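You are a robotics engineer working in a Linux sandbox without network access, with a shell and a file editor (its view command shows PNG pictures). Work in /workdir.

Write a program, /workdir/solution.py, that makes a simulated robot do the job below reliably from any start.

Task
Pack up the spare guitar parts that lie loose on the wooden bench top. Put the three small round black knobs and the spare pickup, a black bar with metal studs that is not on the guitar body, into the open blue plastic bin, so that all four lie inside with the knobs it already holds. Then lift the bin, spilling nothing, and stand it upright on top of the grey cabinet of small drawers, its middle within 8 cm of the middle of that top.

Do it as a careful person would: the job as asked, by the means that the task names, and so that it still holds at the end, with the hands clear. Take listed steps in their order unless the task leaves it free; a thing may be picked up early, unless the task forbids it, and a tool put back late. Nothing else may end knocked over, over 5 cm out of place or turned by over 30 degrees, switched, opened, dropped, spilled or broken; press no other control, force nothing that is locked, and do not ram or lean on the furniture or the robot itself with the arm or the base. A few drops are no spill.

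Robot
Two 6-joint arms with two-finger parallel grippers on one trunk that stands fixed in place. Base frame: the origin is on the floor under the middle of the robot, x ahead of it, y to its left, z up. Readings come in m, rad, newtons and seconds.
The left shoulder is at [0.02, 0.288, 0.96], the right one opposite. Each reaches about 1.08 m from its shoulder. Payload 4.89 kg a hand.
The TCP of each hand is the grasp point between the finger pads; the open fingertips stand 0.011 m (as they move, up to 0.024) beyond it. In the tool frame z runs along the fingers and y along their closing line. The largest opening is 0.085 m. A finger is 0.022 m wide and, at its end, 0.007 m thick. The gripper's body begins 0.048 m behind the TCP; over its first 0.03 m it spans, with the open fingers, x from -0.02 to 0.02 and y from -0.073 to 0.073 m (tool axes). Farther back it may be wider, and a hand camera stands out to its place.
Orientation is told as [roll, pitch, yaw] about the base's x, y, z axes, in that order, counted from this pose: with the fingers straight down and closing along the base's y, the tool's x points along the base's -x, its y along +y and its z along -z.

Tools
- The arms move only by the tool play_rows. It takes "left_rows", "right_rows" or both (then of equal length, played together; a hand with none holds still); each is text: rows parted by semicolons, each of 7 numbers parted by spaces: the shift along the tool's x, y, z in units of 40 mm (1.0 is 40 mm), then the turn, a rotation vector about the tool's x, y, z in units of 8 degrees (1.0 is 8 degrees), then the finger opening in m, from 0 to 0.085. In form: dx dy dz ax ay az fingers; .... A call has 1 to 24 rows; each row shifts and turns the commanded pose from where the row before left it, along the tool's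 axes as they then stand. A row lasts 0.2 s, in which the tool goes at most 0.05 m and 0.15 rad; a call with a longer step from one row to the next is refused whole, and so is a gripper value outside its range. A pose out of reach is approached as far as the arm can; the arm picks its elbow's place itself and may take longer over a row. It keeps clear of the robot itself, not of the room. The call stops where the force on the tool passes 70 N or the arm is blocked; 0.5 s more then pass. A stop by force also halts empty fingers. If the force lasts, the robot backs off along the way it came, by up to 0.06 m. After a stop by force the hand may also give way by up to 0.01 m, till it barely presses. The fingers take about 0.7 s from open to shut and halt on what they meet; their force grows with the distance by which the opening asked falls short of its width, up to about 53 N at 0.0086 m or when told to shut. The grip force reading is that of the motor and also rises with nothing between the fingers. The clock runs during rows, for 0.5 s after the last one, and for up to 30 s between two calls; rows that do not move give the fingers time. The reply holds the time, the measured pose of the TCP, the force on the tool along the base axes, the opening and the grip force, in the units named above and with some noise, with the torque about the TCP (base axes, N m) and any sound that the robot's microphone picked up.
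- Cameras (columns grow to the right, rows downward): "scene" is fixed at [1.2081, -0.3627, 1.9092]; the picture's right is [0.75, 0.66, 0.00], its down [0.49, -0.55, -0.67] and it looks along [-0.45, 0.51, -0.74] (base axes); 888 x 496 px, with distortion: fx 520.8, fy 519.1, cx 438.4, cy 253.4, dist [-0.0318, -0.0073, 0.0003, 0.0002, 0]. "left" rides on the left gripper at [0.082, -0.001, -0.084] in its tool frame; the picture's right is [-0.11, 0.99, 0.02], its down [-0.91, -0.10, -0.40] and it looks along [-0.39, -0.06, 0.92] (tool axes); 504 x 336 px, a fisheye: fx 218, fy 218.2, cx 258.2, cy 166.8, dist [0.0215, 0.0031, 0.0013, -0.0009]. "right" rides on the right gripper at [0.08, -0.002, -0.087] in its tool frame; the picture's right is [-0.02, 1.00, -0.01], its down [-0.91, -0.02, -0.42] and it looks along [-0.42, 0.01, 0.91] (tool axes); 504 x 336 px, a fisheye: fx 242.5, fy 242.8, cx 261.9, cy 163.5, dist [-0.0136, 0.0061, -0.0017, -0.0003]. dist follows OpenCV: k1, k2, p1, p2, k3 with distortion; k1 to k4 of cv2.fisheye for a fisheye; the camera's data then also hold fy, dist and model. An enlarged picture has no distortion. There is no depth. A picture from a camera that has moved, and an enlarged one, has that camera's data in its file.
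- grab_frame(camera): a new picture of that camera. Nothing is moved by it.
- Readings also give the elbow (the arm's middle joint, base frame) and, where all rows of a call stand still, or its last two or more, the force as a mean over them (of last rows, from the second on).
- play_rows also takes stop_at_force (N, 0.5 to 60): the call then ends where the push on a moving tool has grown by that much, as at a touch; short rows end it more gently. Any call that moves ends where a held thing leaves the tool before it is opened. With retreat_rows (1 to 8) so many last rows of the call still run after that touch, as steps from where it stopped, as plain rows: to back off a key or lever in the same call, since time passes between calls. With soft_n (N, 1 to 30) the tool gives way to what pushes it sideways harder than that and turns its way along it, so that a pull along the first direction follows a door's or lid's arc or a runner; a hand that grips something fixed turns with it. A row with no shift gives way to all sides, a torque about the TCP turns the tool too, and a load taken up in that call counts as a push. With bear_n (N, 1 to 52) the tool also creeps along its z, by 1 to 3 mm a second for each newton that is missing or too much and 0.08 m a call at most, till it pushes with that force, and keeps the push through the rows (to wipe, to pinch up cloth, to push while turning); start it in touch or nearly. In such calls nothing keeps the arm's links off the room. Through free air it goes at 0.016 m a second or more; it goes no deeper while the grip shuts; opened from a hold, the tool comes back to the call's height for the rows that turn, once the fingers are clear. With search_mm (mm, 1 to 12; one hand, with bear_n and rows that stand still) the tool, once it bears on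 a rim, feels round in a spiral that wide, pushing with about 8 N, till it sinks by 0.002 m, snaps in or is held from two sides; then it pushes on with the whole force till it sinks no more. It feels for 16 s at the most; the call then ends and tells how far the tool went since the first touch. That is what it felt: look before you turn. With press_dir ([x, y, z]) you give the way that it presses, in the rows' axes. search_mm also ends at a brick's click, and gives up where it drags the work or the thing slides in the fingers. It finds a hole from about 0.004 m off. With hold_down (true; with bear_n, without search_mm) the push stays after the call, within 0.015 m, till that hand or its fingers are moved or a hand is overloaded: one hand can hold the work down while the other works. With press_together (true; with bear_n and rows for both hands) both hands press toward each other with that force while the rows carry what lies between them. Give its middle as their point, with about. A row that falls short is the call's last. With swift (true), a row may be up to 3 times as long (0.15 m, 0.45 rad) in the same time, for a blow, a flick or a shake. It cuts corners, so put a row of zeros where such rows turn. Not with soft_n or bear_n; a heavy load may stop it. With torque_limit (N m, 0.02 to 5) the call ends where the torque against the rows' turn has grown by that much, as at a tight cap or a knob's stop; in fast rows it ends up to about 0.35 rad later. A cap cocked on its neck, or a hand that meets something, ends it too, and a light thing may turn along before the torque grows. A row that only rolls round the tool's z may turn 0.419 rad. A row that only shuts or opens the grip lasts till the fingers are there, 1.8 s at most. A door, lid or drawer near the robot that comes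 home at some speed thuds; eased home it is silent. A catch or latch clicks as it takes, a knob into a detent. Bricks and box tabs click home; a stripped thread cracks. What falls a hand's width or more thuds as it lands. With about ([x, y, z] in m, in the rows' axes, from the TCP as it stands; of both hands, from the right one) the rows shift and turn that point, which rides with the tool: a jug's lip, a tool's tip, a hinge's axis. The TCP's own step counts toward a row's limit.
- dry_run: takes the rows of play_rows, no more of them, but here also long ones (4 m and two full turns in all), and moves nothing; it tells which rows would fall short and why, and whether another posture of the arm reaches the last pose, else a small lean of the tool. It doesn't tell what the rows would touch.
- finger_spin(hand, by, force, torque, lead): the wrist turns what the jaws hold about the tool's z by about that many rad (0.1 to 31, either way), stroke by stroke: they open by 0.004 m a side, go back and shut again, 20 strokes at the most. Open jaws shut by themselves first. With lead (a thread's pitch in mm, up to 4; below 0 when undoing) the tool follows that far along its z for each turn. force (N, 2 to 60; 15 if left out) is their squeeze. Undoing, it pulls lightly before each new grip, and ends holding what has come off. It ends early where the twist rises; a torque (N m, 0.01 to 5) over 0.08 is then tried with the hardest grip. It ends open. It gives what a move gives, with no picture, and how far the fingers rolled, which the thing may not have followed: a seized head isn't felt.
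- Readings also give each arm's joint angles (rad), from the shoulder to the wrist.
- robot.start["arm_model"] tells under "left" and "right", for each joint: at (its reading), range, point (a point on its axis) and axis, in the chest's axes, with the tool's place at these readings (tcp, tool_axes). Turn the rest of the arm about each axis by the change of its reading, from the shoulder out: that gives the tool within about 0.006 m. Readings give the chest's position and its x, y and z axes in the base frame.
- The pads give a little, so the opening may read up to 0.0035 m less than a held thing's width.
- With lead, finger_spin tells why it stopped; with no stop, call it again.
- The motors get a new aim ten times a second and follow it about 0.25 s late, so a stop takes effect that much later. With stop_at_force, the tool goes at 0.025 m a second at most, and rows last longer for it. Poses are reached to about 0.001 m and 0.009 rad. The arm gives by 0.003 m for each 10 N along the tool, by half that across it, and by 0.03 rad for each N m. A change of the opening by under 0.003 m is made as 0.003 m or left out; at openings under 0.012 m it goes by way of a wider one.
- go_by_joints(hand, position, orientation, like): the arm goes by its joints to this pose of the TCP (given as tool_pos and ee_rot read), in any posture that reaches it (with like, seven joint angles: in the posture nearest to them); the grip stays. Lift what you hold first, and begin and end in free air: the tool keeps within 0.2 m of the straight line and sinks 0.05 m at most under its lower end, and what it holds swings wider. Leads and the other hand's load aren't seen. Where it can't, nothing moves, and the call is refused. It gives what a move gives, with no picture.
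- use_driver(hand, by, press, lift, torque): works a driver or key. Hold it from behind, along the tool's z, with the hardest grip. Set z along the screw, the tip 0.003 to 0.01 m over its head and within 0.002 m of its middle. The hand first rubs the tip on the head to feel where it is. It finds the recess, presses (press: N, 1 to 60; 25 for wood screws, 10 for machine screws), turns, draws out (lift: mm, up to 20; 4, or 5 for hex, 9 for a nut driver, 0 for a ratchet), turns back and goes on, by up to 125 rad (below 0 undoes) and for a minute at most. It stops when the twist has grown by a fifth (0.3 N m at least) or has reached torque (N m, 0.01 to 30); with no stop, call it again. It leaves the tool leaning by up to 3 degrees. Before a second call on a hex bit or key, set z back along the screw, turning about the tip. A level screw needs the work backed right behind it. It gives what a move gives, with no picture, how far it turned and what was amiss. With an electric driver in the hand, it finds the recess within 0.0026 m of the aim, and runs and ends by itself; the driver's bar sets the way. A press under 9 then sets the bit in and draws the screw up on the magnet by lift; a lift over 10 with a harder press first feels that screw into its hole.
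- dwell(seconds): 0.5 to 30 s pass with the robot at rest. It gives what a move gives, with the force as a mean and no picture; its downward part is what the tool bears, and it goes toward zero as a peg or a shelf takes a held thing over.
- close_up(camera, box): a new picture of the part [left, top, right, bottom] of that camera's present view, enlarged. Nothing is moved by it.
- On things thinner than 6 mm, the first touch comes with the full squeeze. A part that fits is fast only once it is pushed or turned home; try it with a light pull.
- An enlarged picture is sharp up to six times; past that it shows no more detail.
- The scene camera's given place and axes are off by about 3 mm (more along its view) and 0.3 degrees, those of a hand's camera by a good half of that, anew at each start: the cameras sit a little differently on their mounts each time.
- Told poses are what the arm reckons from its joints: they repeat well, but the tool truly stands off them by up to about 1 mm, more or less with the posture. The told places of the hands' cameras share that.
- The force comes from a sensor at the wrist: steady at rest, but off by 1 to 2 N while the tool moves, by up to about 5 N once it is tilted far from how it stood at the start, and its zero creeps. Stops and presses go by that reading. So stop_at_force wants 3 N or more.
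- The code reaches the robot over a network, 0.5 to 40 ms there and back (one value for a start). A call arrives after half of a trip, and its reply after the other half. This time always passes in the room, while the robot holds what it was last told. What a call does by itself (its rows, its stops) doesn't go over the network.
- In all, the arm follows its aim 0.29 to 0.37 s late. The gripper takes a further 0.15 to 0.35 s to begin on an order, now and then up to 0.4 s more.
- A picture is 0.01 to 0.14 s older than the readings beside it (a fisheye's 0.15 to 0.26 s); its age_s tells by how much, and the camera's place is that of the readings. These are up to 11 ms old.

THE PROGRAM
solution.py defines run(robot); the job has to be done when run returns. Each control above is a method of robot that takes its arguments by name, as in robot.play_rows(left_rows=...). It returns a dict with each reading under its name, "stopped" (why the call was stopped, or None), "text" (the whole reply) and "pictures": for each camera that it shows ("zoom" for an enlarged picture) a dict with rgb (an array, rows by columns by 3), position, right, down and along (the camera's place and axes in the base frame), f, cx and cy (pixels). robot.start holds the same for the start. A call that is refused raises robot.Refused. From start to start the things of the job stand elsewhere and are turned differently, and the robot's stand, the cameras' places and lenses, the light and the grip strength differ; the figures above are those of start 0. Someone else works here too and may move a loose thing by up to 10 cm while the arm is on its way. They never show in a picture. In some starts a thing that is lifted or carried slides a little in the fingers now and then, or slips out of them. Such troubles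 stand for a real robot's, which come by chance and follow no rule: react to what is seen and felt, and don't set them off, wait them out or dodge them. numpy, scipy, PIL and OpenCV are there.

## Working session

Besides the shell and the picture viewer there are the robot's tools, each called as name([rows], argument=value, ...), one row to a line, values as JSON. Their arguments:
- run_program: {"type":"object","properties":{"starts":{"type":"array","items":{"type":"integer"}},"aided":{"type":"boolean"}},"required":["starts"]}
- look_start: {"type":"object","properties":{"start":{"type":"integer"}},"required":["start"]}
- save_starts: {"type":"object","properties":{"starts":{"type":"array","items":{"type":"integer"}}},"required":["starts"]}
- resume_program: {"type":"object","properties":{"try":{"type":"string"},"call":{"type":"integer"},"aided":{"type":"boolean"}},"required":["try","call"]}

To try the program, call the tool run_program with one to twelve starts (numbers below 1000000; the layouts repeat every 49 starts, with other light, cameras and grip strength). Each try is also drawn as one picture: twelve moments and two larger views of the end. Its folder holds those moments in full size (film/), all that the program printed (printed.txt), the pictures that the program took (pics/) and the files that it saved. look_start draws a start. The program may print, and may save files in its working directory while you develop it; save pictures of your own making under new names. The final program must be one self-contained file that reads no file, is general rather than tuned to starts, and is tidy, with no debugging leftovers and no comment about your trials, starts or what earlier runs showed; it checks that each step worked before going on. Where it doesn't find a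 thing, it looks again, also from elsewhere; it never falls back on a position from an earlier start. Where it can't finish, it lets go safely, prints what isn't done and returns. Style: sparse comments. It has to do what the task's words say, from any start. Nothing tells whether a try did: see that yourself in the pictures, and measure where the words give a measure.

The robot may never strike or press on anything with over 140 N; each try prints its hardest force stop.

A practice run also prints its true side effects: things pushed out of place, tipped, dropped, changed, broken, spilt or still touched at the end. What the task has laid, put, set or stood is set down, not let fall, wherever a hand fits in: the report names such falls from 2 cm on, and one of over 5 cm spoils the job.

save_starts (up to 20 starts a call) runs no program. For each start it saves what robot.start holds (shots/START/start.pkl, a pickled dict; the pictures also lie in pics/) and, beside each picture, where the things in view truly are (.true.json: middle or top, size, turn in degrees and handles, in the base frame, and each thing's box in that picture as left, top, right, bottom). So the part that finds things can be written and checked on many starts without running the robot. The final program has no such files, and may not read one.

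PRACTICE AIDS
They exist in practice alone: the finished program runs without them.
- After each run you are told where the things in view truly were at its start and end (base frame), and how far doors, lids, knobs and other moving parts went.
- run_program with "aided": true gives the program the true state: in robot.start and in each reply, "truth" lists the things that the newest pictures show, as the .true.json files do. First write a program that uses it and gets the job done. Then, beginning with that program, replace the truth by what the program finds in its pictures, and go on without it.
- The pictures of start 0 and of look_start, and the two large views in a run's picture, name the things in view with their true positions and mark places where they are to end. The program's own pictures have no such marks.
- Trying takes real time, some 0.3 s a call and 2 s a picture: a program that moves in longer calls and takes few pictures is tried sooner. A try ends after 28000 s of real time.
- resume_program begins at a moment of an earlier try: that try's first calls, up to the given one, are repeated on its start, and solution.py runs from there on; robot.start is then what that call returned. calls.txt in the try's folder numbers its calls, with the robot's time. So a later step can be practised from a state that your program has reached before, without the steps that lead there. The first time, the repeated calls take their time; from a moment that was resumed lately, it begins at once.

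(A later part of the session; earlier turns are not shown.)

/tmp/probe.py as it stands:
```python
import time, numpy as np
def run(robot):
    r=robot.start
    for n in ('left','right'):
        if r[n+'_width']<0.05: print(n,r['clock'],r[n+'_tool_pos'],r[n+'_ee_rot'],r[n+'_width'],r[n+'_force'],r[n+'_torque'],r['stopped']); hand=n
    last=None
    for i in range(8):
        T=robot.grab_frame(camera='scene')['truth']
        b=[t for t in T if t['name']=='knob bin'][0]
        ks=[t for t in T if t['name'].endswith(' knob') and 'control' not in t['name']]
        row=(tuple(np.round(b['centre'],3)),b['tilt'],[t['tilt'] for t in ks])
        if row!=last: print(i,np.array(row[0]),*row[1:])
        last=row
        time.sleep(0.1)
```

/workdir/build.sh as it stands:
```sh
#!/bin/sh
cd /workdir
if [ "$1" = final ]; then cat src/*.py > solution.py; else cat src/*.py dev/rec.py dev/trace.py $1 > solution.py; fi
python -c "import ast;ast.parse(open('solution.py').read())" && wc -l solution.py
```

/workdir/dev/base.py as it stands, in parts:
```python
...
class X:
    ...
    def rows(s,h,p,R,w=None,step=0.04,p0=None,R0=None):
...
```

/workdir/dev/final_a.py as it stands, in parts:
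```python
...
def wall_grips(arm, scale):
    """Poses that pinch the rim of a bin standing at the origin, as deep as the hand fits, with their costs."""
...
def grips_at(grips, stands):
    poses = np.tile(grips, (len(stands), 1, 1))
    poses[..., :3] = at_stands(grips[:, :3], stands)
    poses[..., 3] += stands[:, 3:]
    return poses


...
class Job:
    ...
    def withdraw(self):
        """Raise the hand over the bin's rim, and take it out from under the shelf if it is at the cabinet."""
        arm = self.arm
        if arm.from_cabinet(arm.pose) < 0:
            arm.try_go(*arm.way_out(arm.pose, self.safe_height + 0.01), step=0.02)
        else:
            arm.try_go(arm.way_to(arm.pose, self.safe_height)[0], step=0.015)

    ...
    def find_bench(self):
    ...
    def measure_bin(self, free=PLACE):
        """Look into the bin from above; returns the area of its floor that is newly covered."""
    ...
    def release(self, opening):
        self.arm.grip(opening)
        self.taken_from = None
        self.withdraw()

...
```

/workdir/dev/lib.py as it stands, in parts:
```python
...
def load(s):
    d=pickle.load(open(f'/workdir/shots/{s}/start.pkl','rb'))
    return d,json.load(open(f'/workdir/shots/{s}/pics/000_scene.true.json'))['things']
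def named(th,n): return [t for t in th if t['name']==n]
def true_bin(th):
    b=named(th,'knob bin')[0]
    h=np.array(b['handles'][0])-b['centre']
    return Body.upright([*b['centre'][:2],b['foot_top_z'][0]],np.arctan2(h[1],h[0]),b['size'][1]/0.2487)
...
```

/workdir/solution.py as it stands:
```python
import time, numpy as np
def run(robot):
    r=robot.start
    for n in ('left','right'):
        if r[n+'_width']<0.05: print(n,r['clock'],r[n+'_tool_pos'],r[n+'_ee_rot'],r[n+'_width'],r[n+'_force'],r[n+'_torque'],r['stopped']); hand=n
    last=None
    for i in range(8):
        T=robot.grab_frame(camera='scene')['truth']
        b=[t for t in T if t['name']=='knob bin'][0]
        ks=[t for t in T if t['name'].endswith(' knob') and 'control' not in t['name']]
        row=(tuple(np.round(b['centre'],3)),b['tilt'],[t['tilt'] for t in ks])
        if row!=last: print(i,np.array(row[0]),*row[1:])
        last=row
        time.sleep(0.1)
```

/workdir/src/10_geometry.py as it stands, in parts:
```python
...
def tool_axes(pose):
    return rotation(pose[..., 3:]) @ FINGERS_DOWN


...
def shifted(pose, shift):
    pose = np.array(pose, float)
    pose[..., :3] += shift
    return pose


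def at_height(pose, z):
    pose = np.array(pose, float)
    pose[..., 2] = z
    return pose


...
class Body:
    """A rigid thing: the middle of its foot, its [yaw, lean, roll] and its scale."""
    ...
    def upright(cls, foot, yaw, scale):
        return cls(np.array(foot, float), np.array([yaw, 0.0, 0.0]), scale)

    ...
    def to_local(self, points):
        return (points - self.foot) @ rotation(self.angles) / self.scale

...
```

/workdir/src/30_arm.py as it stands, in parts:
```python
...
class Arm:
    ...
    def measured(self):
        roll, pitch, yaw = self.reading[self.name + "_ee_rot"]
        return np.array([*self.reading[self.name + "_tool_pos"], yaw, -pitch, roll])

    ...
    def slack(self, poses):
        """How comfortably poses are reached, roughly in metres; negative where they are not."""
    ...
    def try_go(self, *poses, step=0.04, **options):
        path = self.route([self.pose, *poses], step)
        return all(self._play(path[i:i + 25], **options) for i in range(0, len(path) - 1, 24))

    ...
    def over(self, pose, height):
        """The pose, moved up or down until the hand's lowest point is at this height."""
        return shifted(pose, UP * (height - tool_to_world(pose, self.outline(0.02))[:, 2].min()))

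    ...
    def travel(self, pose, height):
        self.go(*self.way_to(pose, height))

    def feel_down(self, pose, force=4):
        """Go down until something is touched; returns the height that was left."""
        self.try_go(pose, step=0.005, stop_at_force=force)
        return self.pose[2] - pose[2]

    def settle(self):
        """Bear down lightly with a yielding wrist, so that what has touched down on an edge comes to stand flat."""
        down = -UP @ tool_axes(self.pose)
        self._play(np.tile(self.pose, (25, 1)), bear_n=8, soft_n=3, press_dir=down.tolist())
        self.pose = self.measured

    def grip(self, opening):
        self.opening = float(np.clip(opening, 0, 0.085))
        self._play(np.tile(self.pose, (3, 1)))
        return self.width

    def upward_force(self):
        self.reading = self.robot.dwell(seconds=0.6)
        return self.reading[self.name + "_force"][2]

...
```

resume_program(try="045_start47", call=238, aided=true)

```text
start 47: the program ran to its end; ended at 431 s after 8 calls; force stops 0; side effects: knob bin is still touched; spare knob was dropped, not set down; control knob was let fall 6 cm into its place; picture: runs/047_start47/film.png
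truly, at the start (base frame, m): control knob middle [0.292, 0.203, 0.817], turned 4.0 degrees; knob bin middle [0.759, -0.164, 0.869], turned -57.0 degrees; control knob middle [0.565, 0.089, 0.817], turned 80.0 degrees; control knob middle [0.516, 0.073, 0.817], turned 39.0 degrees; spare pickup middle [0.433, 0.099, 0.818], turned 17.0 degrees; parts cabinet top top [0.938, 0.669, 1.096], turned -40.0 degrees
truly, at the end (base frame, m): knob bin middle [0.755, -0.165, 0.918], turned -57.0 degrees; control knob middle [0.831, -0.156, 0.867], turned 76.0 degrees; control knob middle [0.823, -0.102, 0.869], turned -93.0 degrees; spare pickup middle [0.802, -0.142, 0.87], turned 120.0 degrees; parts cabinet top top [0.938, 0.669, 1.096], turned -40.0 degrees; dome knob middle [0.679, -0.169, 0.873], turned -57.0 degrees; skirted knob middle [0.722, -0.158, 0.87], turned 83.0 degrees; barrel knob middle [0.745, -0.132, 0.87], turned -135.0 degrees; barrel knob middle [0.735, -0.18, 0.868], turned 131.0 degrees; skirted knob middle [0.694, -0.207, 0.869], turned -12.0 degrees; dome knob middle [0.764, -0.153, 0.871], turned -89.0 degrees; dome knob middle [0.743, -0.209, 0.869], turned 176.0 degrees; skirted knob middle [0.788, -0.188, 0.866], turned -41.0 degrees; bass neck middle [0.762, 0.117, 0.829], turned -40.0 degrees; neck screw middle [0.938, 0.085, 0.813], turned 33.0 degrees; neck screw middle [0.999, 0.031, 0.813], turned 29.0 degrees
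left 429.9 [0.6788, -0.1342, 0.9873] [0.013, -0.693, 0.558] 0.0029 [-0.8, -1.2, -7.0] [0.3, 0.35, 0.1] None
0 [ 0.756 -0.165  0.917] 3 [3, 3, 3, 3, 3, 3, 3, 3]
1 [ 0.755 -0.165  0.917] 3 [3, 3, 3, 3, 3, 3, 3, 3]
2 [ 0.755 -0.165  0.918] 3 [3, 3, 3, 3, 3, 3, 3, 3]
```

resume_program(try="045_start47", call=240, aided=true)

```text
start 47: the program ran to its end; ended at 435 s after 8 calls; force stops 0; side effects: knob bin is still touched; spare knob was dropped, not set down; control knob was let fall 6 cm into its place; picture: runs/048_start47/film.png
truly, at the start (base frame, m): control knob middle [0.292, 0.203, 0.817], turned 4.0 degrees; knob bin middle [0.759, -0.164, 0.869], turned -57.0 degrees; control knob middle [0.565, 0.089, 0.817], turned 80.0 degrees; control knob middle [0.516, 0.073, 0.817], turned 39.0 degrees; spare pickup middle [0.433, 0.099, 0.818], turned 17.0 degrees; parts cabinet top top [0.938, 0.669, 1.096], turned -40.0 degrees
truly, at the end (base frame, m): knob bin middle [0.758, -0.165, 0.872], turned -57.0 degrees; control knob middle [0.835, -0.157, 0.822], turned 77.0 degrees; control knob middle [0.826, -0.103, 0.824], turned -93.0 degrees; spare pickup middle [0.805, -0.142, 0.824], turned 120.0 degrees; parts cabinet top top [0.938, 0.669, 1.096], turned -40.0 degrees; dome knob middle [0.682, -0.17, 0.826], turned -57.0 degrees; skirted knob middle [0.725, -0.159, 0.823], turned 83.0 degrees; barrel knob middle [0.749, -0.132, 0.823], turned -135.0 degrees; barrel knob middle [0.738, -0.18, 0.822], turned 131.0 degrees; skirted knob middle [0.698, -0.208, 0.822], turned -12.0 degrees; dome knob middle [0.767, -0.153, 0.825], turned -89.0 degrees; dome knob middle [0.747, -0.21, 0.824], turned 176.0 degrees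; skirted knob middle [0.791, -0.188, 0.821], turned -41.0 degrees; bass neck middle [0.762, 0.117, 0.829], turned -40.0 degrees; neck screw middle [0.938, 0.085, 0.813], turned 33.0 degrees; neck screw middle [0.999, 0.031, 0.813], turned 29.0 degrees
left 433.8 [0.6797, -0.1338, 0.9398] [-0.005, -0.704, 0.571] 0.0029 [-0.4, -1.5, -6.4] [0.29, 0.29, 0.1] stopped in row 13 (left hand): the force on the tool changed by as much as was asked; the commanded pose now lies on the row's line, as far along as the tool got
0 [ 0.758 -0.165  0.872] 2 [2, 2, 2, 2, 2, 2, 2, 2]
1 [ 0.758 -0.165  0.871] 2 [2, 2, 2, 2, 2, 2, 2, 2]
3 [ 0.758 -0.165  0.872] 2 [2, 2, 2, 2, 2, 2, 2, 2]
```

resume_program(try="045_start45", call=277, aided=true)

```text
start 45: the program ran to its end; ended at 499 s after 8 calls; force stops 0; side effects: knob bin is still touched; picture: runs/049_start45/film.png
truly, at the start (base frame, m): control knob middle [0.422, 0.193, 0.92], turned 32.0 degrees; knob bin middle [0.703, -0.173, 0.979], turned 9.0 degrees; control knob middle [0.246, 0.167, 0.92], turned -67.0 degrees; control knob middle [0.439, -0.076, 0.92], turned -170.0 degrees; spare pickup middle [0.431, 0.057, 0.921], turned -8.0 degrees; parts cabinet top top [1.04, 0.635, 1.233], turned -45.0 degrees
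truly, at the end (base frame, m): control knob middle [0.668, -0.081, 0.948], turned -80.0 degrees; knob bin middle [0.702, -0.173, 1.001], turned 9.0 degrees; control knob middle [0.718, -0.077, 0.946], turned -135.0 degrees; control knob middle [0.635, -0.092, 0.949], turned 159.0 degrees; spare pickup middle [0.673, -0.125, 0.949], turned 10.0 degrees; parts cabinet top top [1.04, 0.635, 1.233], turned -45.0 degrees; barrel knob middle [0.66, -0.167, 0.947], turned -69.0 degrees; skirted knob middle [0.665, -0.208, 0.947], turned 150.0 degrees; skirted knob middle [0.737, -0.147, 0.944], turned 25.0 degrees; dome knob middle [0.669, -0.252, 0.95], turned 9.0 degrees; dome knob middle [0.743, -0.203, 0.947], turned -116.0 degrees; skirted knob middle [0.716, -0.252, 0.945], turned 56.0 degrees; barrel knob middle [0.75, -0.253, 0.943], turned 103.0 degrees; bass neck middle [0.791, 0.033, 0.934], turned -45.0 degrees; neck screw middle [0.999, 0.0, 0.915], turned 7.0 degrees; E tuning key middle [0.635, 0.279, 0.925], turned to -0.0 degrees (shut 0.0, open 360.0)
truly, parts that move: E tuning key turns from 0 (shut) to 360 (open) degrees: -0 at the start, -0 to -0 on the way, -0 at the end; A tuning key turns from 0 (shut) to 360 (open) degrees: -0 at the start, -0 to -0 on the way, -0 at the end; D tuning key turns from 0 (shut) to 360 (open) degrees: -0 at the start, -0 to -0 on the way, -0 at the end; G tuning key turns from 0 (shut) to 360 (open) degrees: -0 at the start, -0 to -0 on the way, -0 at the end; winder crank turns from 0 (shut) to 360 (open) degrees: 0 at the start, 0 to 0 on the way, 0 at the end; winder bobbin turns from 0 (shut) to 360 (open) degrees: 0 at the start, 0 to 0 on the way, 0 at the end; top left parts cabinet drawer slides from 0 (shut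) to 134 (open) mm: 0 at the start, 0 to 0 on the way, 0 at the end; top third parts cabinet drawer slides from 0 (shut) to 134 (open) mm: 0 at the start, 0 to 0 on the way, 0 at the end
left 497.6 [0.6187, -0.1349, 1.0552] [-0.016, -0.958, -1.403] 0.0032 [-0.4, -0.6, -5.7] [0.11, 0.48, 0.02] None
0 [ 0.702 -0.173  1.001] 2 [2, 2, 2, 2, 2, 2]
```

```bash
cd /workdir && sed -e 's/range(8)/range(70)/; s/sleep(0.1)/sleep(0.03)/' /tmp/probe.py > solution.py && cat >> solution.py <<'E'
    r=robot.dwell(seconds=0.5); print(r['clock'],r[hand+'_width'],r[hand+'_force'],r['text'][-300:])
E
```

```text
(no output)
```

resume_program(try="045_start47", call=240, aided=true)

```text
start 47: the program ran to its end; ended at 439 s after 71 calls; force stops 0; side effects: knob bin is still touched; spare knob was dropped, not set down; control knob was let fall 6 cm into its place; picture: runs/050_start47/film.png
truly, at the start (base frame, m): control knob middle [0.292, 0.203, 0.817], turned 4.0 degrees; knob bin middle [0.759, -0.164, 0.869], turned -57.0 degrees; control knob middle [0.565, 0.089, 0.817], turned 80.0 degrees; control knob middle [0.516, 0.073, 0.817], turned 39.0 degrees; spare pickup middle [0.433, 0.099, 0.818], turned 17.0 degrees; parts cabinet top top [0.938, 0.669, 1.096], turned -40.0 degrees
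truly, at the end (base frame, m): knob bin middle [0.757, -0.165, 0.871], turned -57.0 degrees; control knob middle [0.835, -0.157, 0.822], turned 77.0 degrees; control knob middle [0.826, -0.103, 0.824], turned -93.0 degrees; spare pickup middle [0.805, -0.142, 0.824], turned 121.0 degrees; parts cabinet top top [0.938, 0.669, 1.096], turned -40.0 degrees; dome knob middle [0.682, -0.171, 0.826], turned -57.0 degrees; skirted knob middle [0.725, -0.16, 0.823], turned 83.0 degrees; barrel knob middle [0.748, -0.133, 0.823], turned -135.0 degrees; barrel knob middle [0.738, -0.181, 0.822], turned 131.0 degrees; skirted knob middle [0.698, -0.208, 0.822], turned -12.0 degrees; dome knob middle [0.767, -0.154, 0.825], turned -89.0 degrees; dome knob middle [0.747, -0.21, 0.824], turned 176.0 degrees; skirted knob middle [0.791, -0.189, 0.821], turned -41.0 degrees; bass neck middle [0.762, 0.117, 0.829], turned -40.0 degrees; neck screw middle [0.938, 0.085, 0.813], turned 33.0 degrees; neck screw middle [0.999, 0.031, 0.813], turned 29.0 degrees
left 433.8 [0.6797, -0.1338, 0.9398] [-0.005, -0.704, 0.571] 0.0029 [-0.4, -1.5, -6.4] [0.29, 0.29, 0.1] stopped in row 13 (left hand): the force on the tool changed by as much as was asked; the commanded pose now lies on the row's line, as far along as the tool got
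0 [ 0.758 -0.165  0.872] 2 [2, 2, 2, 2, 2, 2, 2, 2]
1 [ 0.758 -0.165  0.871] 2 [2, 2, 2, 2, 2, 2, 2, 2]
7 [ 0.758 -0.165  0.872] 2 [2, 2, 2, 2, 2, 2, 2, 2]
438.5 0.0029 [-0.6, -1.2, -5.0] .06]
right_torque: [-0.07, 0.15, -0.04]
right_width: 0.0851
right_grip_force: 0.2
right_joint angles: [-0.829, -0.016, 0.0, 0.642, 0.627, 1.571, -0.393]
right_elbow: [0.0611, -0.41, 1.385]
chest position: [0.0001, 0.0001, 0.9601]
chest axes: [[1.0, 0.0, -0.0001], [0.0, 1.0, 0.0], [0.0001, 0.0, 1.0]]
```

```bash
cd /workdir && ./build.sh final && cd dev && cat t24.py && python t24.py 2>&1 | cut -c1-150 | head -70; cat rec.py
```

```text
1679 solution.py
from lib import *
import re,os
ims=[]
for d in sorted(glob.glob('/workdir/runs/0[1-4]*')):
    run=d.split('/')[-1]
    if not os.path.exists(d+'/snap.pkl') or not os.path.exists(d+'/log.txt'): continue
    L=open(d+'/log.txt').read()
    m=re.findall(r'shelve_bin/carry_bin/feel_down .* -> (\S+)',L); g=re.findall(r'shelve_bin/carry_bin/grip_bin \(\. left \[([^\]]*)\]\[([^\]]*)\]\) -> (\S+)',L); w=re.findall(r'shelve_bin/carry_bin/upward_force \(left\) -> (\S+)',L)
    if not m or not g or float(m[-1])<0.038 or 'find_bench' not in L: continue
    try: S=snaps(run)
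    except Exception: continue
    b=[s['bin'] for s in S if s['bin'].foot[2]<s['bench'].height+0.1][-1]; p=np.array(g[-1][0].split(),float); a=np.array(g[-1][1].split(),float)
    l=b.to_local(p)*b.scale
    print(run,'sag %.0f'%(1000*float(m[-1])-25),'s %.2f'%b.scale,'x %.0f depth %.0f'%(l[0]*1000,1000*(BIN_RIM*b.scale-l[2])),'dir %.0f lean %.0f'%(np.cos(a[0]*DEG-b.yaw),a[1]),'W %.1f'%(float(g[-1][2])-float(w[-1])))
    f=sorted(glob.glob(d+'/film/*'))[-1]; im=cv2.imread(f)[:,:,::-1]; P=rpics(run); v=View([p for p in P if p['cam']=='scene'][-1]); c=(v.project(S[-1]['bin'].to_world(UP*0.07))*im.shape[1]/888).astype(int)
    im=np.pad(im,((60,60),(60,60),(0,0)))[c[1]:c[1]+120,c[0]:c[0]+120]; im=cv2.resize(im,(280,280),interpolation=cv2.INTER_CUBIC); cv2.putText(im,run,(5,20),0,0.6,(255,255,0),2); ims.append(im)
show(ims,5)
020_start24 sag 21 s 0.86 x 0 depth 18 dir 1 lean 40 W 5.4
020_start30 sag 27 s 0.87 x 0 depth 20 dir 1 lean 45 W 6.9
027_start35 sag 16 s 0.99 x -20 depth 14 dir 1 lean 55 W 6.6
029_start58 sag 13 s 1.01 x 50 depth 14 dir -1 lean 55 W 5.2
029_start66 sag 14 s 1.01 x 50 depth 14 dir -1 lean 55 W 8.4
031_start52 sag 14 s 0.99 x 50 depth 14 dir -1 lean 55 W 7.5
031_start54 sag 33 s 0.87 x 0 depth 20 dir 1 lean 40 W 6.1
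031_start59 sag 21 s 0.98 x 50 depth 14 dir -1 lean 55 W 5.2
031_start60 sag 22 s 0.91 x -20 depth 18 dir 1 lean 50 W 5.3
040_start70 sag 23 s 0.99 x -20 depth 18 dir 1 lean 50 W 3.9
040_start75 sag 23 s 1.00 x 50 depth 14 dir -1 lean 55 W 7.1
040_start80 sag 22 s 1.00 x 50 depth 14 dir -1 lean 55 W 6.5

# ---- development only
import pickle, time
np.set_printoptions(suppress=True,linewidth=200,precision=4)
def named(th,n): return [t for t in th if t['name']==n]
def true_bin(th):
    b=named(th,'knob bin')[0]
    h=np.array(b['handles'][0])-b['centre']
    return Body.upright([*b['centre'][:2],b['foot_top_z'][0]],np.arctan2(h[1],h[0]),b['size'][1]/0.2487)
def true_cab(th):
    c=named(th,'parts cabinet top')[0]; k=c['size'][0]/0.41
    return Body.upright(np.array(c['top'])-UP*k*0.317,c['yaw']*DEG,k)
def err(a,b): return '%s yaw %.1f s %.3f'%(((a.foot-b.foot)*1000).round(1),wrap(a.yaw-b.yaw)/DEG,a.scale-b.scale)
class Rec:
    def __init__(s,robot):
        s.r=robot; s.start=robot.start; s.Refused=robot.Refused; s.pics=[]; s.tag=''; s.truth=robot.start.get('truth')
        s.state={k:v for k,v in robot.start.items() if k not in('pictures','text','truth','arm_model')}
    def __getattr__(s,n):
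        def f(**k):
            r=getattr(s.r,n)(**k)
            if r.get('truth') is not None: s.truth=r['truth']
            s.state.update({a:v for a,v in r.items() if a not in('pictures','text','truth')})
            extra={a:v for a,v in r.items() if a not in s.start and 'joints allow' not in a and 'mean' not in a and not a.startswith('stop')}
            if r.get('stopped') or (extra and n not in('grab_frame','close_up')): log('   [%.0f]'%s.state['clock'],n,(r.get('stopped') or '')[:100],{a:v for a,v in extra.items() if not a.startswith('stop')})
            for c,p in (r.get('pictures') or {}).items():
                p=dict(p); p['rgb']=cv2.imencode('.jpg',p['rgb'],[cv2.IMWRITE_JPEG_QUALITY,97,cv2.IMWRITE_JPEG_SAMPLING_FACTOR,cv2.IMWRITE_JPEG_SAMPLING_FACTOR_444])[1]
                p.update(name=s.tag,cam=k.get('camera'),zoom=c=='zoom',truth=r.get('truth'),state=dict(s.state)); s.pics.append(p)
            return r
        return f
    def save(s): pickle.dump(s.pics,open('pics.pkl','wb'))
```

```bash
cd /workdir && cat > /tmp/g.py <<'E'
def run(robot):
    j=Job(robot); j.find_bench(); out=[]
    def peek(arm):
        T=robot.grab_frame(camera='scene')['truth']+robot.grab_frame(camera=arm.name)['truth']; r=arm.reading
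        T=list({(t['name'],tuple(np.round(t.get('centre',[0]),3))):t for t in T}.values())
        b=named(T,'knob bin')[0]; h=np.array(b['handles'][0])-b['centre']; B=Body.upright(b['centre'],np.arctan2(h[1],h[0]),1)
        ks=[(t['name'],B.to_local(np.array(t['centre'])),t['tilt']) for t in T if t['name'].endswith(' knob') and 'control' not in t['name']]
        return dict(tilt=b['tilt'],tcp=B.to_local(np.array(r[arm.name+'_tool_pos'])),ks=ks,centre=np.array(b['centre']),yaw=B.yaw,width=arm.width,force=r[arm.name+'_force'],torque=r[arm.name+'_torque'])
    home=j.bin
    try:
        for n in range(16):
            short,lean=((0,40),(0.05,55),(0,55),(0.05,40))[n%4]; b=j.bin; best=[]
            for arm in j.arms:
                G,_=wall_grips(arm,b.scale); S=grips_at(G,np.array([[*b.foot,b.yaw]]))[0]
                side=np.sign(np.mean([k[1][1] for k in out[-1]['after']['ks']])) if out else 1
                c=abs(abs(G[:,0])-short)*100+10*abs(G[:,4]-lean*DEG)+(np.minimum(arm.slack(S),arm.slack(shifted(S,UP*0.07)))<0.003)*99+(abs(G[:,1])<0.01)*99+0.3*(arm is not j.arm)+0.4*(G[:,1]*side<0)
                best.append((c.min(),arm,G[c.argmin()],S[c.argmin()]))
            _,arm,g,start=min(best,key=lambda x:x[0])
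            j.use(arm); arm.opening=WALL_OPENING; arm.travel(arm.over(start,j.safe_height),j.safe_height)
            if arm.feel_down(start)>0.005: j.withdraw(); j.measure_bin(); continue
            arm.grip(0); before=peek(arm); up=shifted(start,UP*0.06)
            ok=arm.try_go(up,step=0.012) and arm.try_go(*[shifted(up,UP*0.01*(i%2)) for i in range(13)],step=0.0025)
            arm.upward_force(); after=peek(arm)
            out.append(dict(g=g,depth=BIN_RIM*b.scale-g[2],before=before,after=after,ok=ok))
            if not arm.shut_on_nothing: arm.feel_down(shifted(start,-UP*0.01),force=6); arm.settle()
            j.release(WALL_OPENING)
            t=true_bin(robot.grab_frame(camera=arm.name)['truth']); j.bin=Body.upright(at_height(t.foot,b.foot[2]),t.yaw,b.scale)
    except Exception as e: print('ended:',repr(e))
    pickle.dump(out,open('grips.pkl','wb')); print(len(out))
    raise SystemExit('experiment only')
E
./build.sh /tmp/g.py
```

```text
1780 solution.py
```

run_program(starts=[30,54,70,47,42,75], aided=true)

```text
start 30: the program crashed; ended at 649 s after 300 calls; force stops 0; side effects: none; picture: runs/051_start30/film.png
truly, at the start (base frame, m): control knob middle [0.3, 0.102, 0.808], turned -106.0 degrees; knob bin middle [0.698, -0.24, 0.858], turned -35.0 degrees; control knob middle [0.391, 0.154, 0.808], turned 170.0 degrees; control knob middle [0.454, -0.124, 0.808], turned -60.0 degrees; spare pickup middle [0.44, 0.024, 0.808], turned -176.0 degrees; parts cabinet top top [1.019, 0.49, 1.08], turned -50.0 degrees
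truly, at the end (base frame, m): control knob middle [0.3, 0.102, 0.808], turned -106.0 degrees; knob bin middle [0.703, -0.242, 0.858], turned -36.0 degrees; control knob middle [0.391, 0.154, 0.808], turned 170.0 degrees; control knob middle [0.454, -0.124, 0.808], turned -60.0 degrees; spare pickup middle [0.44, 0.024, 0.808], turned -176.0 degrees; parts cabinet top top [1.019, 0.49, 1.08], turned -50.0 degrees; dome knob middle [0.722, -0.288, 0.813], turned -164.0 degrees; barrel knob middle [0.694, -0.333, 0.81], turned 59.0 degrees; skirted knob middle [0.672, -0.308, 0.81], turned 14.0 degrees; barrel knob middle [0.692, -0.261, 0.81], turned 152.0 degrees; skirted knob middle [0.746, -0.242, 0.81], turned -21.0 degrees; dome knob middle [0.636, -0.274, 0.813], turned -32.0 degrees; dome knob middle [0.72, -0.215, 0.813], turned -62.0 degrees; skirted knob middle [0.662, -0.243, 0.81], turned 103.0 degrees; barrel knob middle [0.69, -0.21, 0.81], turned -111.0 degrees; bass neck middle [0.753, -0.01, 0.818], turned -50.0 degrees
truly, parts that move: E tuning key turns from 0 (shut) to 360 (open) degrees: -0 at the start, -0 to -0 on the way, -0 at the end; A tuning key turns from 0 (shut) to 360 (open) degrees: -0 at the start, -0 to -0 on the way, -0 at the end; D tuning key turns from 0 (shut) to 360 (open) degrees: -0 at the start, -0 to -0 on the way, -0 at the end; G tuning key turns from 0 (shut) to 360 (open) degrees: -0 at the start, -0 to -0 on the way, -0 at the end; winder crank turns from 0 (shut) to 360 (open) degrees: 0 at the start, 0 to 0 on the way, 0 at the end; winder bobbin turns from 0 (shut) to 360 (open) degrees: 0 at the start, 0 to 0 on the way, 0 at the end
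16
experiment only

start 54: the program crashed; ended at 590 s after 286 calls; force stops 0; side effects: barrel knob tipped; skirted knob tipped; dome knob tipped; barrel knob tipped; dome knob tipped; skirted knob tipped; picture: runs/051_start54/film.png
truly, at the start (base frame, m): control knob middle [0.274, 0.177, 0.805], turned 142.0 degrees; knob bin middle [0.797, -0.169, 0.856], turned -34.0 degrees; control knob middle [0.399, 0.297, 0.805], turned -123.0 degrees; control knob middle [0.476, 0.17, 0.805], turned 22.0 degrees; spare pickup middle [0.543, 0.143, 0.806], turned 65.0 degrees; parts cabinet top top [0.962, 0.645, 1.076], turned -42.0 degrees
truly, at the end (base frame, m): control knob middle [0.274, 0.177, 0.805], turned 142.0 degrees; knob bin middle [0.759, -0.165, 0.856], turned -36.0 degrees; control knob middle [0.399, 0.297, 0.805], turned -123.0 degrees; control knob middle [0.476, 0.17, 0.805], turned 22.0 degrees; spare pickup middle [0.543, 0.143, 0.806], turned 65.0 degrees; parts cabinet top top [0.962, 0.645, 1.076], turned -42.0 degrees; dome knob middle [0.71, -0.173, 0.81], turned 66.0 degrees; skirted knob middle [0.685, -0.182, 0.808], turned -37.0 degrees; barrel knob middle [0.726, -0.129, 0.807], turned -145.0 degrees; skirted knob middle [0.745, -0.145, 0.808], turned -115.0 degrees; dome knob middle [0.742, -0.218, 0.81], turned -117.0 degrees; dome knob middle [0.74, -0.242, 0.81], turned -113.0 degrees; barrel knob middle [0.734, -0.262, 0.812], turned 60.0 degrees; barrel knob middle [0.788, -0.111, 0.812], turned 40.0 degrees; skirted knob middle [0.841, -0.113, 0.81], turned -36.0 degrees; bass neck middle [0.773, 0.113, 0.816], turned -42.0 degrees
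truly, parts that move: E tuning key turns from 0 (shut) to 360 (open) degrees: -0 at the start, -0 to -0 on the way, -0 at the end; A tuning key turns from 0 (shut) to 360 (open) degrees: -0 at the start, -0 to -0 on the way, -0 at the end; D tuning key turns from 0 (shut) to 360 (open) degrees: -0 at the start, -0 to -0 on the way, -0 at the end; G tuning key turns from 0 (shut) to 360 (open) degrees: -0 at the start, -0 to -0 on the way, -0 at the end; winder crank turns from 0 (shut) to 360 (open) degrees: 0 at the start, 0 to 0 on the way, 0 at the end; winder bobbin turns from 0 (shut) to 360 (open) degrees: 0 at the start, 0 to 0 on the way, 0 at the end
16
experiment only

start 70: the program crashed; ended at 594 s after 290 calls; force stops 0; side effects: dome knob tipped; picture: runs/051_start70/film.png
truly, at the start (base frame, m): control knob middle [0.578, 0.353, 0.892], turned -65.0 degrees; knob bin middle [0.622, -0.183, 0.95], turned -60.0 degrees; control knob middle [0.383, 0.184, 0.892], turned 4.0 degrees; control knob middle [0.503, 0.07, 0.892], turned -49.0 degrees; spare pickup middle [0.387, -0.095, 0.893], turned -34.0 degrees; parts cabinet top top [1.004, 0.6, 1.199], turned -48.0 degrees
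truly, at the end (base frame, m): control knob middle [0.578, 0.353, 0.892], turned -65.0 degrees; knob bin middle [0.611, -0.182, 0.95], turned -61.0 degrees; control knob middle [0.383, 0.184, 0.892], turned 4.0 degrees; control knob middle [0.503, 0.07, 0.892], turned -49.0 degrees; spare pickup middle [0.387, -0.095, 0.893], turned -34.0 degrees; parts cabinet top top [1.004, 0.6, 1.199], turned -48.0 degrees; dome knob middle [0.58, -0.14, 0.898], turned -55.0 degrees; skirted knob middle [0.56, -0.161, 0.895], turned -90.0 degrees; barrel knob middle [0.543, -0.195, 0.895], turned 13.0 degrees; skirted knob middle [0.614, -0.113, 0.895], turned 136.0 degrees; barrel knob middle [0.648, -0.094, 0.895], turned -178.0 degrees; barrel knob middle [0.673, -0.099, 0.895], turned -110.0 degrees; dome knob middle [0.674, -0.076, 0.898], turned -67.0 degrees; skirted knob middle [0.693, -0.116, 0.895], turned -16.0 degrees; dome knob middle [0.684, -0.213, 0.898], turned -61.0 degrees; bass neck middle [0.728, 0.025, 0.905], turned -48.0 degrees
truly, parts that move: E tuning key turns from 0 (shut) to 360 (open) degrees: -0 at the start, -0 to -0 on the way, -0 at the end; A tuning key turns from 0 (shut) to 360 (open) degrees: -0 at the start, -0 to -0 on the way, -0 at the end; D tuning key turns from 0 (shut) to 360 (open) degrees: -0 at the start, -0 to -0 on the way, -0 at the end; G tuning key turns from 0 (shut) to 360 (open) degrees: -0 at the start, -0 to -0 on the way, -0 at the end
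16
experiment only

start 47: the program crashed; ended at 531 s after 278 calls; force stops 0; side effects: dome knob tipped; barrel knob tipped; dome knob tipped; knob bin was let fall 5 cm into its place; picture: runs/051_start47/film.png
truly, at the start (base frame, m): control knob middle [0.292, 0.203, 0.817], turned 4.0 degrees; knob bin middle [0.759, -0.164, 0.869], turned -57.0 degrees; control knob middle [0.565, 0.089, 0.817], turned 80.0 degrees; control knob middle [0.516, 0.073, 0.817], turned 39.0 degrees; spare pickup middle [0.433, 0.099, 0.818], turned 17.0 degrees; parts cabinet top top [0.938, 0.669, 1.096], turned -40.0 degrees
truly, at the end (base frame, m): control knob middle [0.292, 0.203, 0.817], turned 4.0 degrees; knob bin middle [0.767, -0.163, 0.869], turned -50.0 degrees; control knob middle [0.565, 0.089, 0.817], turned 80.0 degrees; control knob middle [0.516, 0.073, 0.817], turned 39.0 degrees; spare pickup middle [0.433, 0.099, 0.818], turned 17.0 degrees; parts cabinet top top [0.938, 0.669, 1.096], turned -40.0 degrees; skirted knob middle [0.719, -0.178, 0.82], turned 54.0 degrees; barrel knob middle [0.736, -0.126, 0.82], turned -109.0 degrees; dome knob middle [0.766, -0.135, 0.823], turned -136.0 degrees; dome knob middle [0.736, -0.22, 0.823], turned 176.0 degrees; skirted knob middle [0.702, -0.233, 0.82], turned -82.0 degrees; barrel knob middle [0.743, -0.241, 0.82], turned -57.0 degrees; barrel knob middle [0.812, -0.197, 0.825], turned -72.0 degrees; skirted knob middle [0.815, -0.172, 0.82], turned -29.0 degrees; dome knob middle [0.855, -0.164, 0.823], turned -50.0 degrees; bass neck middle [0.762, 0.117, 0.829], turned -40.0 degrees
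truly, parts that move: E tuning key turns from 0 (shut) to 360 (open) degrees: -0 at the start, -0 to -0 on the way, -0 at the end; A tuning key turns from 0 (shut) to 360 (open) degrees: -0 at the start, -0 to -0 on the way, -0 at the end; D tuning key turns from 0 (shut) to 360 (open) degrees: -0 at the start, -0 to -0 on the way, -0 at the end; winder crank turns from 0 (shut) to 360 (open) degrees: 0 at the start, 0 to 0 on the way, 0 at the end; G tuning key turns from 0 (shut) to 360 (open) degrees: -0 at the start, -0 to -0 on the way, -0 at the end; winder bobbin turns from 0 (shut) to 360 (open) degrees: 0 at the start, 0 to 0 on the way, 0 at the end
16
experiment only

start 42: the program crashed; ended at 615 s after 292 calls; force stops 0; side effects: none; picture: runs/051_start42/film.png
truly, at the start (base frame, m): control knob middle [0.411, 0.275, 0.922], turned -8.0 degrees; knob bin middle [0.823, -0.129, 0.98], turned 66.0 degrees; control knob middle [0.548, 0.21, 0.922], turned -85.0 degrees; control knob middle [0.665, 0.001, 0.922], turned 166.0 degrees; spare pickup middle [0.479, 0.016, 0.923], turned 56.0 degrees; parts cabinet top top [1.008, 0.731, 1.235], turned -41.0 degrees
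truly, at the end (base frame, m): control knob middle [0.411, 0.275, 0.922], turned -8.0 degrees; knob bin middle [0.824, -0.133, 0.98], turned 71.0 degrees; control knob middle [0.548, 0.21, 0.922], turned -85.0 degrees; control knob middle [0.665, 0.001, 0.922], turned 166.0 degrees; spare pickup middle [0.479, 0.016, 0.923], turned 56.0 degrees; parts cabinet top top [1.008, 0.731, 1.235], turned -41.0 degrees; skirted knob middle [0.817, -0.087, 0.925], turned 87.0 degrees; dome knob middle [0.802, -0.128, 0.928], turned 40.0 degrees; dome knob middle [0.873, -0.11, 0.928], turned -54.0 degrees; barrel knob middle [0.851, -0.142, 0.925], turned -101.0 degrees; barrel knob middle [0.799, -0.166, 0.925], turned -7.0 degrees; bass neck middle [0.803, 0.114, 0.934], turned -41.0 degrees; skirted knob middle [0.84, -0.182, 0.925], turned -148.0 degrees; barrel knob middle [0.926, -0.126, 0.925], turned 165.0 degrees; skirted knob middle [0.908, -0.158, 0.925], turned 118.0 degrees; dome knob middle [0.881, -0.2, 0.928], turned 70.0 degrees
truly, parts that move: E tuning key turns from 0 (shut) to 360 (open) degrees: -0 at the start, -0 to -0 on the way, -0 at the end; A tuning key turns from 0 (shut) to 360 (open) degrees: -0 at the start, -0 to -0 on the way, -0 at the end; D tuning key turns from 0 (shut) to 360 (open) degrees: -0 at the start, -0 to -0 on the way, -0 at the end; G tuning key turns from 0 (shut) to 360 (open) degrees: -0 at the start, -0 to -0 on the way, -0 at the end
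16
experiment only

start 75: the program crashed; ended at 596 s after 291 calls; force stops 0; side effects: none; picture: runs/051_start75/film.png
truly, at the start (base frame, m): control knob middle [0.464, 0.708, 0.928], turned 87.0 degrees; knob bin middle [0.985, 0.273, 0.986], turned -117.0 degrees; control knob middle [0.386, 0.389, 0.928], turned 15.0 degrees; control knob middle [0.542, 0.366, 0.928], turned 108.0 degrees; spare pickup middle [0.736, 0.411, 0.929], turned -22.0 degrees; parts cabinet top top [0.645, 1.167, 1.24], turned -4.0 degrees
truly, at the end (base frame, m): control knob middle [0.464, 0.708, 0.928], turned 87.0 degrees; knob bin middle [0.965, 0.283, 0.986], turned -120.0 degrees; control knob middle [0.386, 0.389, 0.928], turned 15.0 degrees; control knob middle [0.542, 0.366, 0.928], turned 108.0 degrees; spare pickup middle [0.736, 0.411, 0.929], turned -22.0 degrees; parts cabinet top top [0.645, 1.167, 1.24], turned -4.0 degrees; dome knob middle [0.897, 0.384, 0.934], turned -116.0 degrees; skirted knob middle [1.012, 0.32, 0.931], turned 28.0 degrees; skirted knob middle [0.877, 0.34, 0.931], turned -73.0 degrees; barrel knob middle [0.993, 0.273, 0.931], turned 65.0 degrees; dome knob middle [0.905, 0.278, 0.934], turned 112.0 degrees; dome knob middle [1.015, 0.266, 0.934], turned -151.0 degrees; barrel knob middle [0.857, 0.305, 0.931], turned -27.0 degrees; barrel knob middle [1.079, 0.268, 0.931], turned 160.0 degrees; bass neck middle [0.853, 0.551, 0.941], turned -4.0 degrees; skirted knob middle [1.033, 0.187, 0.931], turned -107.0 degrees
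truly, parts that move: E tuning key turns from 0 (shut) to 360 (open) degrees: -0 at the start, -0 to -0 on the way, -0 at the end; A tuning key turns from 0 (shut) to 360 (open) degrees: -0 at the start, -0 to -0 on the way, -0 at the end; D tuning key turns from 0 (shut) to 360 (open) degrees: -0 at the start, -0 to -0 on the way, -0 at the end; G tuning key turns from 0 (shut) to 360 (open) degrees: -0 at the start, -0 to -0 on the way, -0 at the end
16
experiment only
```

```bash
cd /workdir && ./build.sh final >/dev/null; cat > dev/t30.py <<'E'
import pickle,glob,sys,numpy as np
from scipy.optimize import linear_sum_assignment as lsa
from collections import Counter
N=Counter(); rows=[]
for d in sorted(glob.glob('/workdir/runs/%s_*'%sys.argv[1])):
    for n,o in enumerate(pickle.load(open(d+'/grips.pkl','rb'))):
        g,a,b=o['g'],o['before'],o['after']; key=(round(abs(g[0])*1000),round(np.degrees(g[4]))); N[key]+=1
        dt=(b['tcp']-a['tcp'])*1000
        C=np.array([[np.linalg.norm(p[1][:2]-q[1][:2])+(p[0]!=q[0]) for q in b['ks']] for p in a['ks']]); i,k=lsa(C); m=C[i,k]; m=m[m<1]
        ta,tb=(sum(k[2]>30 for k in x['ks']) for x in(a,b))
        if dt[2]>7 or b['width']<0.001 or m.mean()>0.004:
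            rows.append((b['width']<0.001,key,'%s #%2d x%4.0f dir%2.0f lean %2d depth %2.0f | %s d=%-16s tilt %2d moved %2.0f tipped %d->%d (%d/%d) w %.1f'%(d[-2:],n,g[0]*1000,np.cos(g[3]),key[1],o['depth']*1000,'OUT  ' if b['width']<0.001 else 'slide',dt.round().astype(int),b['tilt'],1000*m.mean(),ta,tb,len(a['ks']),len(b['ks']),1000*b['width'])))
for r in sorted(rows): print(r[2])
print(N)
E
python dev/t30.py 051
```

```text
42 # 8 x   0 dir 1 lean 40 depth  6 | slide d=[ 1 -1  9]       tilt  2 moved  3 tipped 0->0 (9/9) w 3.2
47 # 4 x   0 dir-1 lean 40 depth 20 | slide d=[0 1 7]          tilt  3 moved  3 tipped 0->0 (9/9) w 2.9
47 #12 x   0 dir-1 lean 40 depth 20 | slide d=[ 0 -1  2]       tilt  2 moved  9 tipped 1->1 (9/9) w 2.9
54 # 8 x   0 dir-1 lean 40 depth 20 | slide d=[0 0 3]          tilt  2 moved  8 tipped 6->6 (9/9) w 2.7
54 #14 x   0 dir-1 lean 55 depth 14 | slide d=[0 1 2]          tilt  2 moved 19 tipped 6->6 (9/9) w 2.7
70 # 2 x  20 dir-1 lean 55 depth 14 | slide d=[-3  1  6]       tilt  4 moved 15 tipped 1->1 (9/9) w 3.2
30 #11 x -50 dir 1 lean 40 depth 20 | slide d=[ 1  2 30]       tilt  2 moved  2 tipped 0->0 (9/9) w 2.8
47 #11 x  50 dir-1 lean 40 depth 20 | slide d=[-2 -1  5]       tilt  3 moved 18 tipped 1->1 (10/9) w 2.9
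47 #15 x  50 dir-1 lean 40 depth 20 | slide d=[-2  1  7]       tilt  5 moved 20 tipped 3->3 (9/9) w 2.9
54 # 3 x  50 dir-1 lean 40 depth 20 | slide d=[-6 -2 13]       tilt  7 moved 81 tipped 0->0 (9/10) w 2.7
54 # 7 x  50 dir-1 lean 40 depth 20 | slide d=[0 1 3]          tilt  2 moved  9 tipped 6->6 (9/9) w 2.7
75 # 3 x  50 dir-1 lean 40 depth 20 | slide d=[-3 -3 38]       tilt  3 moved  2 tipped 0->0 (9/9) w 3.2
54 #13 x  50 dir-1 lean 55 depth 14 | slide d=[1 1 2]          tilt  2 moved 14 tipped 6->6 (9/9) w 2.7
70 # 1 x  50 dir-1 lean 55 depth 14 | slide d=[-4 -1 12]       tilt  6 moved 82 tipped 0->1 (9/9) w 3.2
47 # 2 x   0 dir-1 lean 50 depth  4 | OUT   d=[ 2  1 59]       tilt  0 moved  2 tipped 0->0 (9/9) w 0.0
47 #14 x   0 dir-1 lean 50 depth  4 | OUT   d=[ 20 -27  60]    tilt  0 moved 27 tipped 1->3 (9/9) w 0.0
54 # 6 x   0 dir-1 lean 55 depth 14 | OUT   d=[-6 26 60]       tilt  0 moved 54 tipped 0->6 (9/9) w 0.0
30 # 9 x -50 dir 1 lean 55 depth 12 | OUT   d=[ 4 -4 60]       tilt  0 moved  3 tipped 0->0 (9/9) w 0.0
47 # 9 x  50 dir-1 lean 55 depth 14 | OUT   d=[-7  0 61]       tilt  0 moved  5 tipped 0->1 (9/9) w 0.0
Counter({(0, 40): 24, (50, 55): 24, (50, 40): 24, (20, 55): 12, (0, 55): 8, (0, 50): 4})
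```

```bash
cd /workdir && sed -n 20,62p runs/051_start70/calls.txt | awk '{printf "%s:%s:%s ", $1,$2,substr($4,1,5)}'; cat > solution.py <<'E'
import time, numpy as np
def run(robot):
    r=robot.start
    hand=[n for n in ('left','right') if r[n+'_width']<0.03][0]; print(hand,r['clock'],r[hand+'_tool_pos'],r[hand+'_ee_rot'])
    last=None; first=None
    for i in range(260):
        T=robot.grab_frame(camera='scene')['truth']
        b=[t for t in T if t['name']=='knob bin'][0]
        ks=[t for t in T if t['name'].endswith(' knob') and 'control' not in t['name']]
        row=np.array([*b['centre'],*b['handles'][0],*(np.mean([t['centre'] for t in ks],0)-b['centre'])])*1000
        if last is None or abs(row-last).max()>1.6:
            print(i,row.round().astype(int),b['tilt'],len(ks),max(t['tilt'] for t in ks))
            if last is not None and first is None and abs(row-last)[:6].max()>2.5: first=i
            last=row
        if first is not None and i>first+30: break
        time.sleep(0.03)
    r=robot.dwell(seconds=0.5); print(i,r['clock'],r[hand+'_width'],r[hand+'_force'],r[hand+'_torque'])
E
```

```text
20:39.8:play_ 21:41.6:play_ 22:41.6:grab_ 23:41.7:grab_ 24:43.5:play_ 25:49.0:play_ 26:54.4:play_ 27:55.3:play_ 28:56.4:dwell 29:56.5:grab_ 30:56.5:grab_ 31:60.0:play_ 32:65.4:play_ 33:67.5:play_ 34:69.1:play_ 35:69.2:grab_ 36:70.9:play_ 37:74.6:play_ 38:76.4:play_ 39:76.5:grab_ 40:76.5:grab_ 41:78.4:play_ 42:83.8:play_ 43:89.3:play_ 44:90.2:play_ 45:91.4:dwell 46:91.4:grab_ 47:91.5:grab_ 48:94.0:play_ 49:99.5:play_ 50:101.7:play_ 51:103.5:play_ 52:103.6:grab_ 53:105.7:play_ 54:109.3:play_ 55:111.3:play_ 56:111.4:grab_ 57:111.4:grab_ 58:113.3:play_ 59:118.8:play_ 60:124.2:play_ 61:125.0:play_ 62:126.2:dwell 
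```

resume_program(try="051_start70", call=41, aided=true)

```text
start 70: the program ran to its end; ended at 82 s after 34 calls; force stops 0; side effects: dome knob tipped; knob bin is still touched; picture: runs/052_start70/film.png
truly, at the start (base frame, m): control knob middle [0.578, 0.353, 0.892], turned -65.0 degrees; knob bin middle [0.622, -0.183, 0.95], turned -60.0 degrees; control knob middle [0.383, 0.184, 0.892], turned 4.0 degrees; control knob middle [0.503, 0.07, 0.892], turned -49.0 degrees; spare pickup middle [0.387, -0.095, 0.893], turned -34.0 degrees; parts cabinet top top [1.004, 0.6, 1.199], turned -48.0 degrees
truly, at the end (base frame, m): control knob middle [0.578, 0.353, 0.892], turned -65.0 degrees; knob bin middle [0.616, -0.185, 0.998], turned -60.0 degrees; control knob middle [0.383, 0.184, 0.892], turned 4.0 degrees; control knob middle [0.503, 0.07, 0.892], turned -49.0 degrees; spare pickup middle [0.387, -0.095, 0.893], turned -34.0 degrees; parts cabinet top top [1.004, 0.6, 1.199], turned -48.0 degrees; barrel knob middle [0.547, -0.2, 0.949], turned 14.0 degrees; skirted knob middle [0.563, -0.169, 0.946], turned -89.0 degrees; dome knob middle [0.58, -0.147, 0.946], turned -53.0 degrees; skirted knob middle [0.611, -0.121, 0.94], turned 136.0 degrees; dome knob middle [0.653, -0.124, 0.939], turned 120.0 degrees; barrel knob middle [0.641, -0.104, 0.936], turned 177.0 degrees; skirted knob middle [0.692, -0.12, 0.934], turned -19.0 degrees; barrel knob middle [0.668, -0.104, 0.934], turned -117.0 degrees; dome knob middle [0.675, -0.083, 0.935], turned -64.0 degrees; bass neck middle [0.728, 0.025, 0.905], turned -48.0 degrees
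truly, parts that move: E tuning key turns from 0 (shut) to 360 (open) degrees: -0 at the start, -0 to -0 on the way, -0 at the end; A tuning key turns from 0 (shut) to 360 (open) degrees: -0 at the start, -0 to -0 on the way, -0 at the end; D tuning key turns from 0 (shut) to 360 (open) degrees: -0 at the start, -0 to -0 on the way, -0 at the end; G tuning key turns from 0 (shut) to 360 (open) degrees: -0 at the start, -0 to -0 on the way, -0 at the end
left 78.4 [0.3766, 0.568, 1.4617] [0.0, 0.0, 0.434]
0 [ 614 -200  980  520 -274  994  -25   13  -63] 18 9 19
1 [ 615 -191  989  515 -257 1002  -28   26  -60] 11 9 11
2 [ 617 -184  998  513 -243 1012  -23   43  -46] 6 9 55
3 [ 617 -184  998  513 -243 1011   -6   47  -57] 6 9 88
4 [ 617 -185  997  513 -244 1011    4   52  -58] 6 9 87
5 [ 617 -185  997  513 -244 1011    2   50  -58] 6 8 86
6 [ 616 -185  997  513 -245 1011    4   50  -58] 6 8 85
32 82.2 0.0199 [-0.3, -0.6, 0.0] [0.1, -0.06, 0.0]
```

```bash
cd /workdir && cat > /tmp/y0.py <<'E'
def run(robot):
    r=robot.start
    hand=[n for n in ('left','right') if 0.04<r[n+'_width']<0.05][0]
    roll,pitch,yaw=r[hand+'_ee_rot']; up=UP@tool_axes(np.array([0,0,0,yaw,-pitch,roll]))
    def rows(d,n): return robot.play_rows(**{hand+'_rows':';'.join(['%.5f %.5f %.5f 0 0 0 %.5f'%(*(up*d/0.04),ASK)]*n)})
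    def tell(r): print(r['clock'],r[hand+'_width'],r[hand+'_grip_force'],r[hand+'_force'],r[hand+'_torque'],r['stopped'])
    tell(rows(0,2)); robot.grab_frame(camera='scene'); robot.grab_frame(camera='scene')
    tell(rows(0.01,6))
    last=None; first=None
    for i in range(60):
        T=robot.grab_frame(camera='scene')['truth']
        b=[t for t in T if t['name']=='knob bin'][0]
        ks=[t for t in T if t['name'].endswith(' knob') and 'control' not in t['name']]
        row=np.array([*b['centre'],*b['handles'][0],*(np.mean([t['centre'] for t in ks],0)-b['centre'])])*1000
        if last is None or abs(row-last).max()>1.6:
            print(i,row.round().astype(int),b['tilt'],len(ks),max(t['tilt'] for t in ks))
            if last is not None and first is None and abs(row-last)[:6].max()>2.5: first=i
            last=row
        if first is not None and i>first+15: break
        time.sleep(0.03)
    tell(robot.dwell(seconds=15)); b=named(robot.grab_frame(camera='scene')['truth'],'knob bin')[0]; print(b['centre'],b['tilt'])
E
(echo "ASK=0.0012"; cat /tmp/y0.py) > /tmp/y.py; ./build.sh /tmp/y.py
```

```text
1772 solution.py
```

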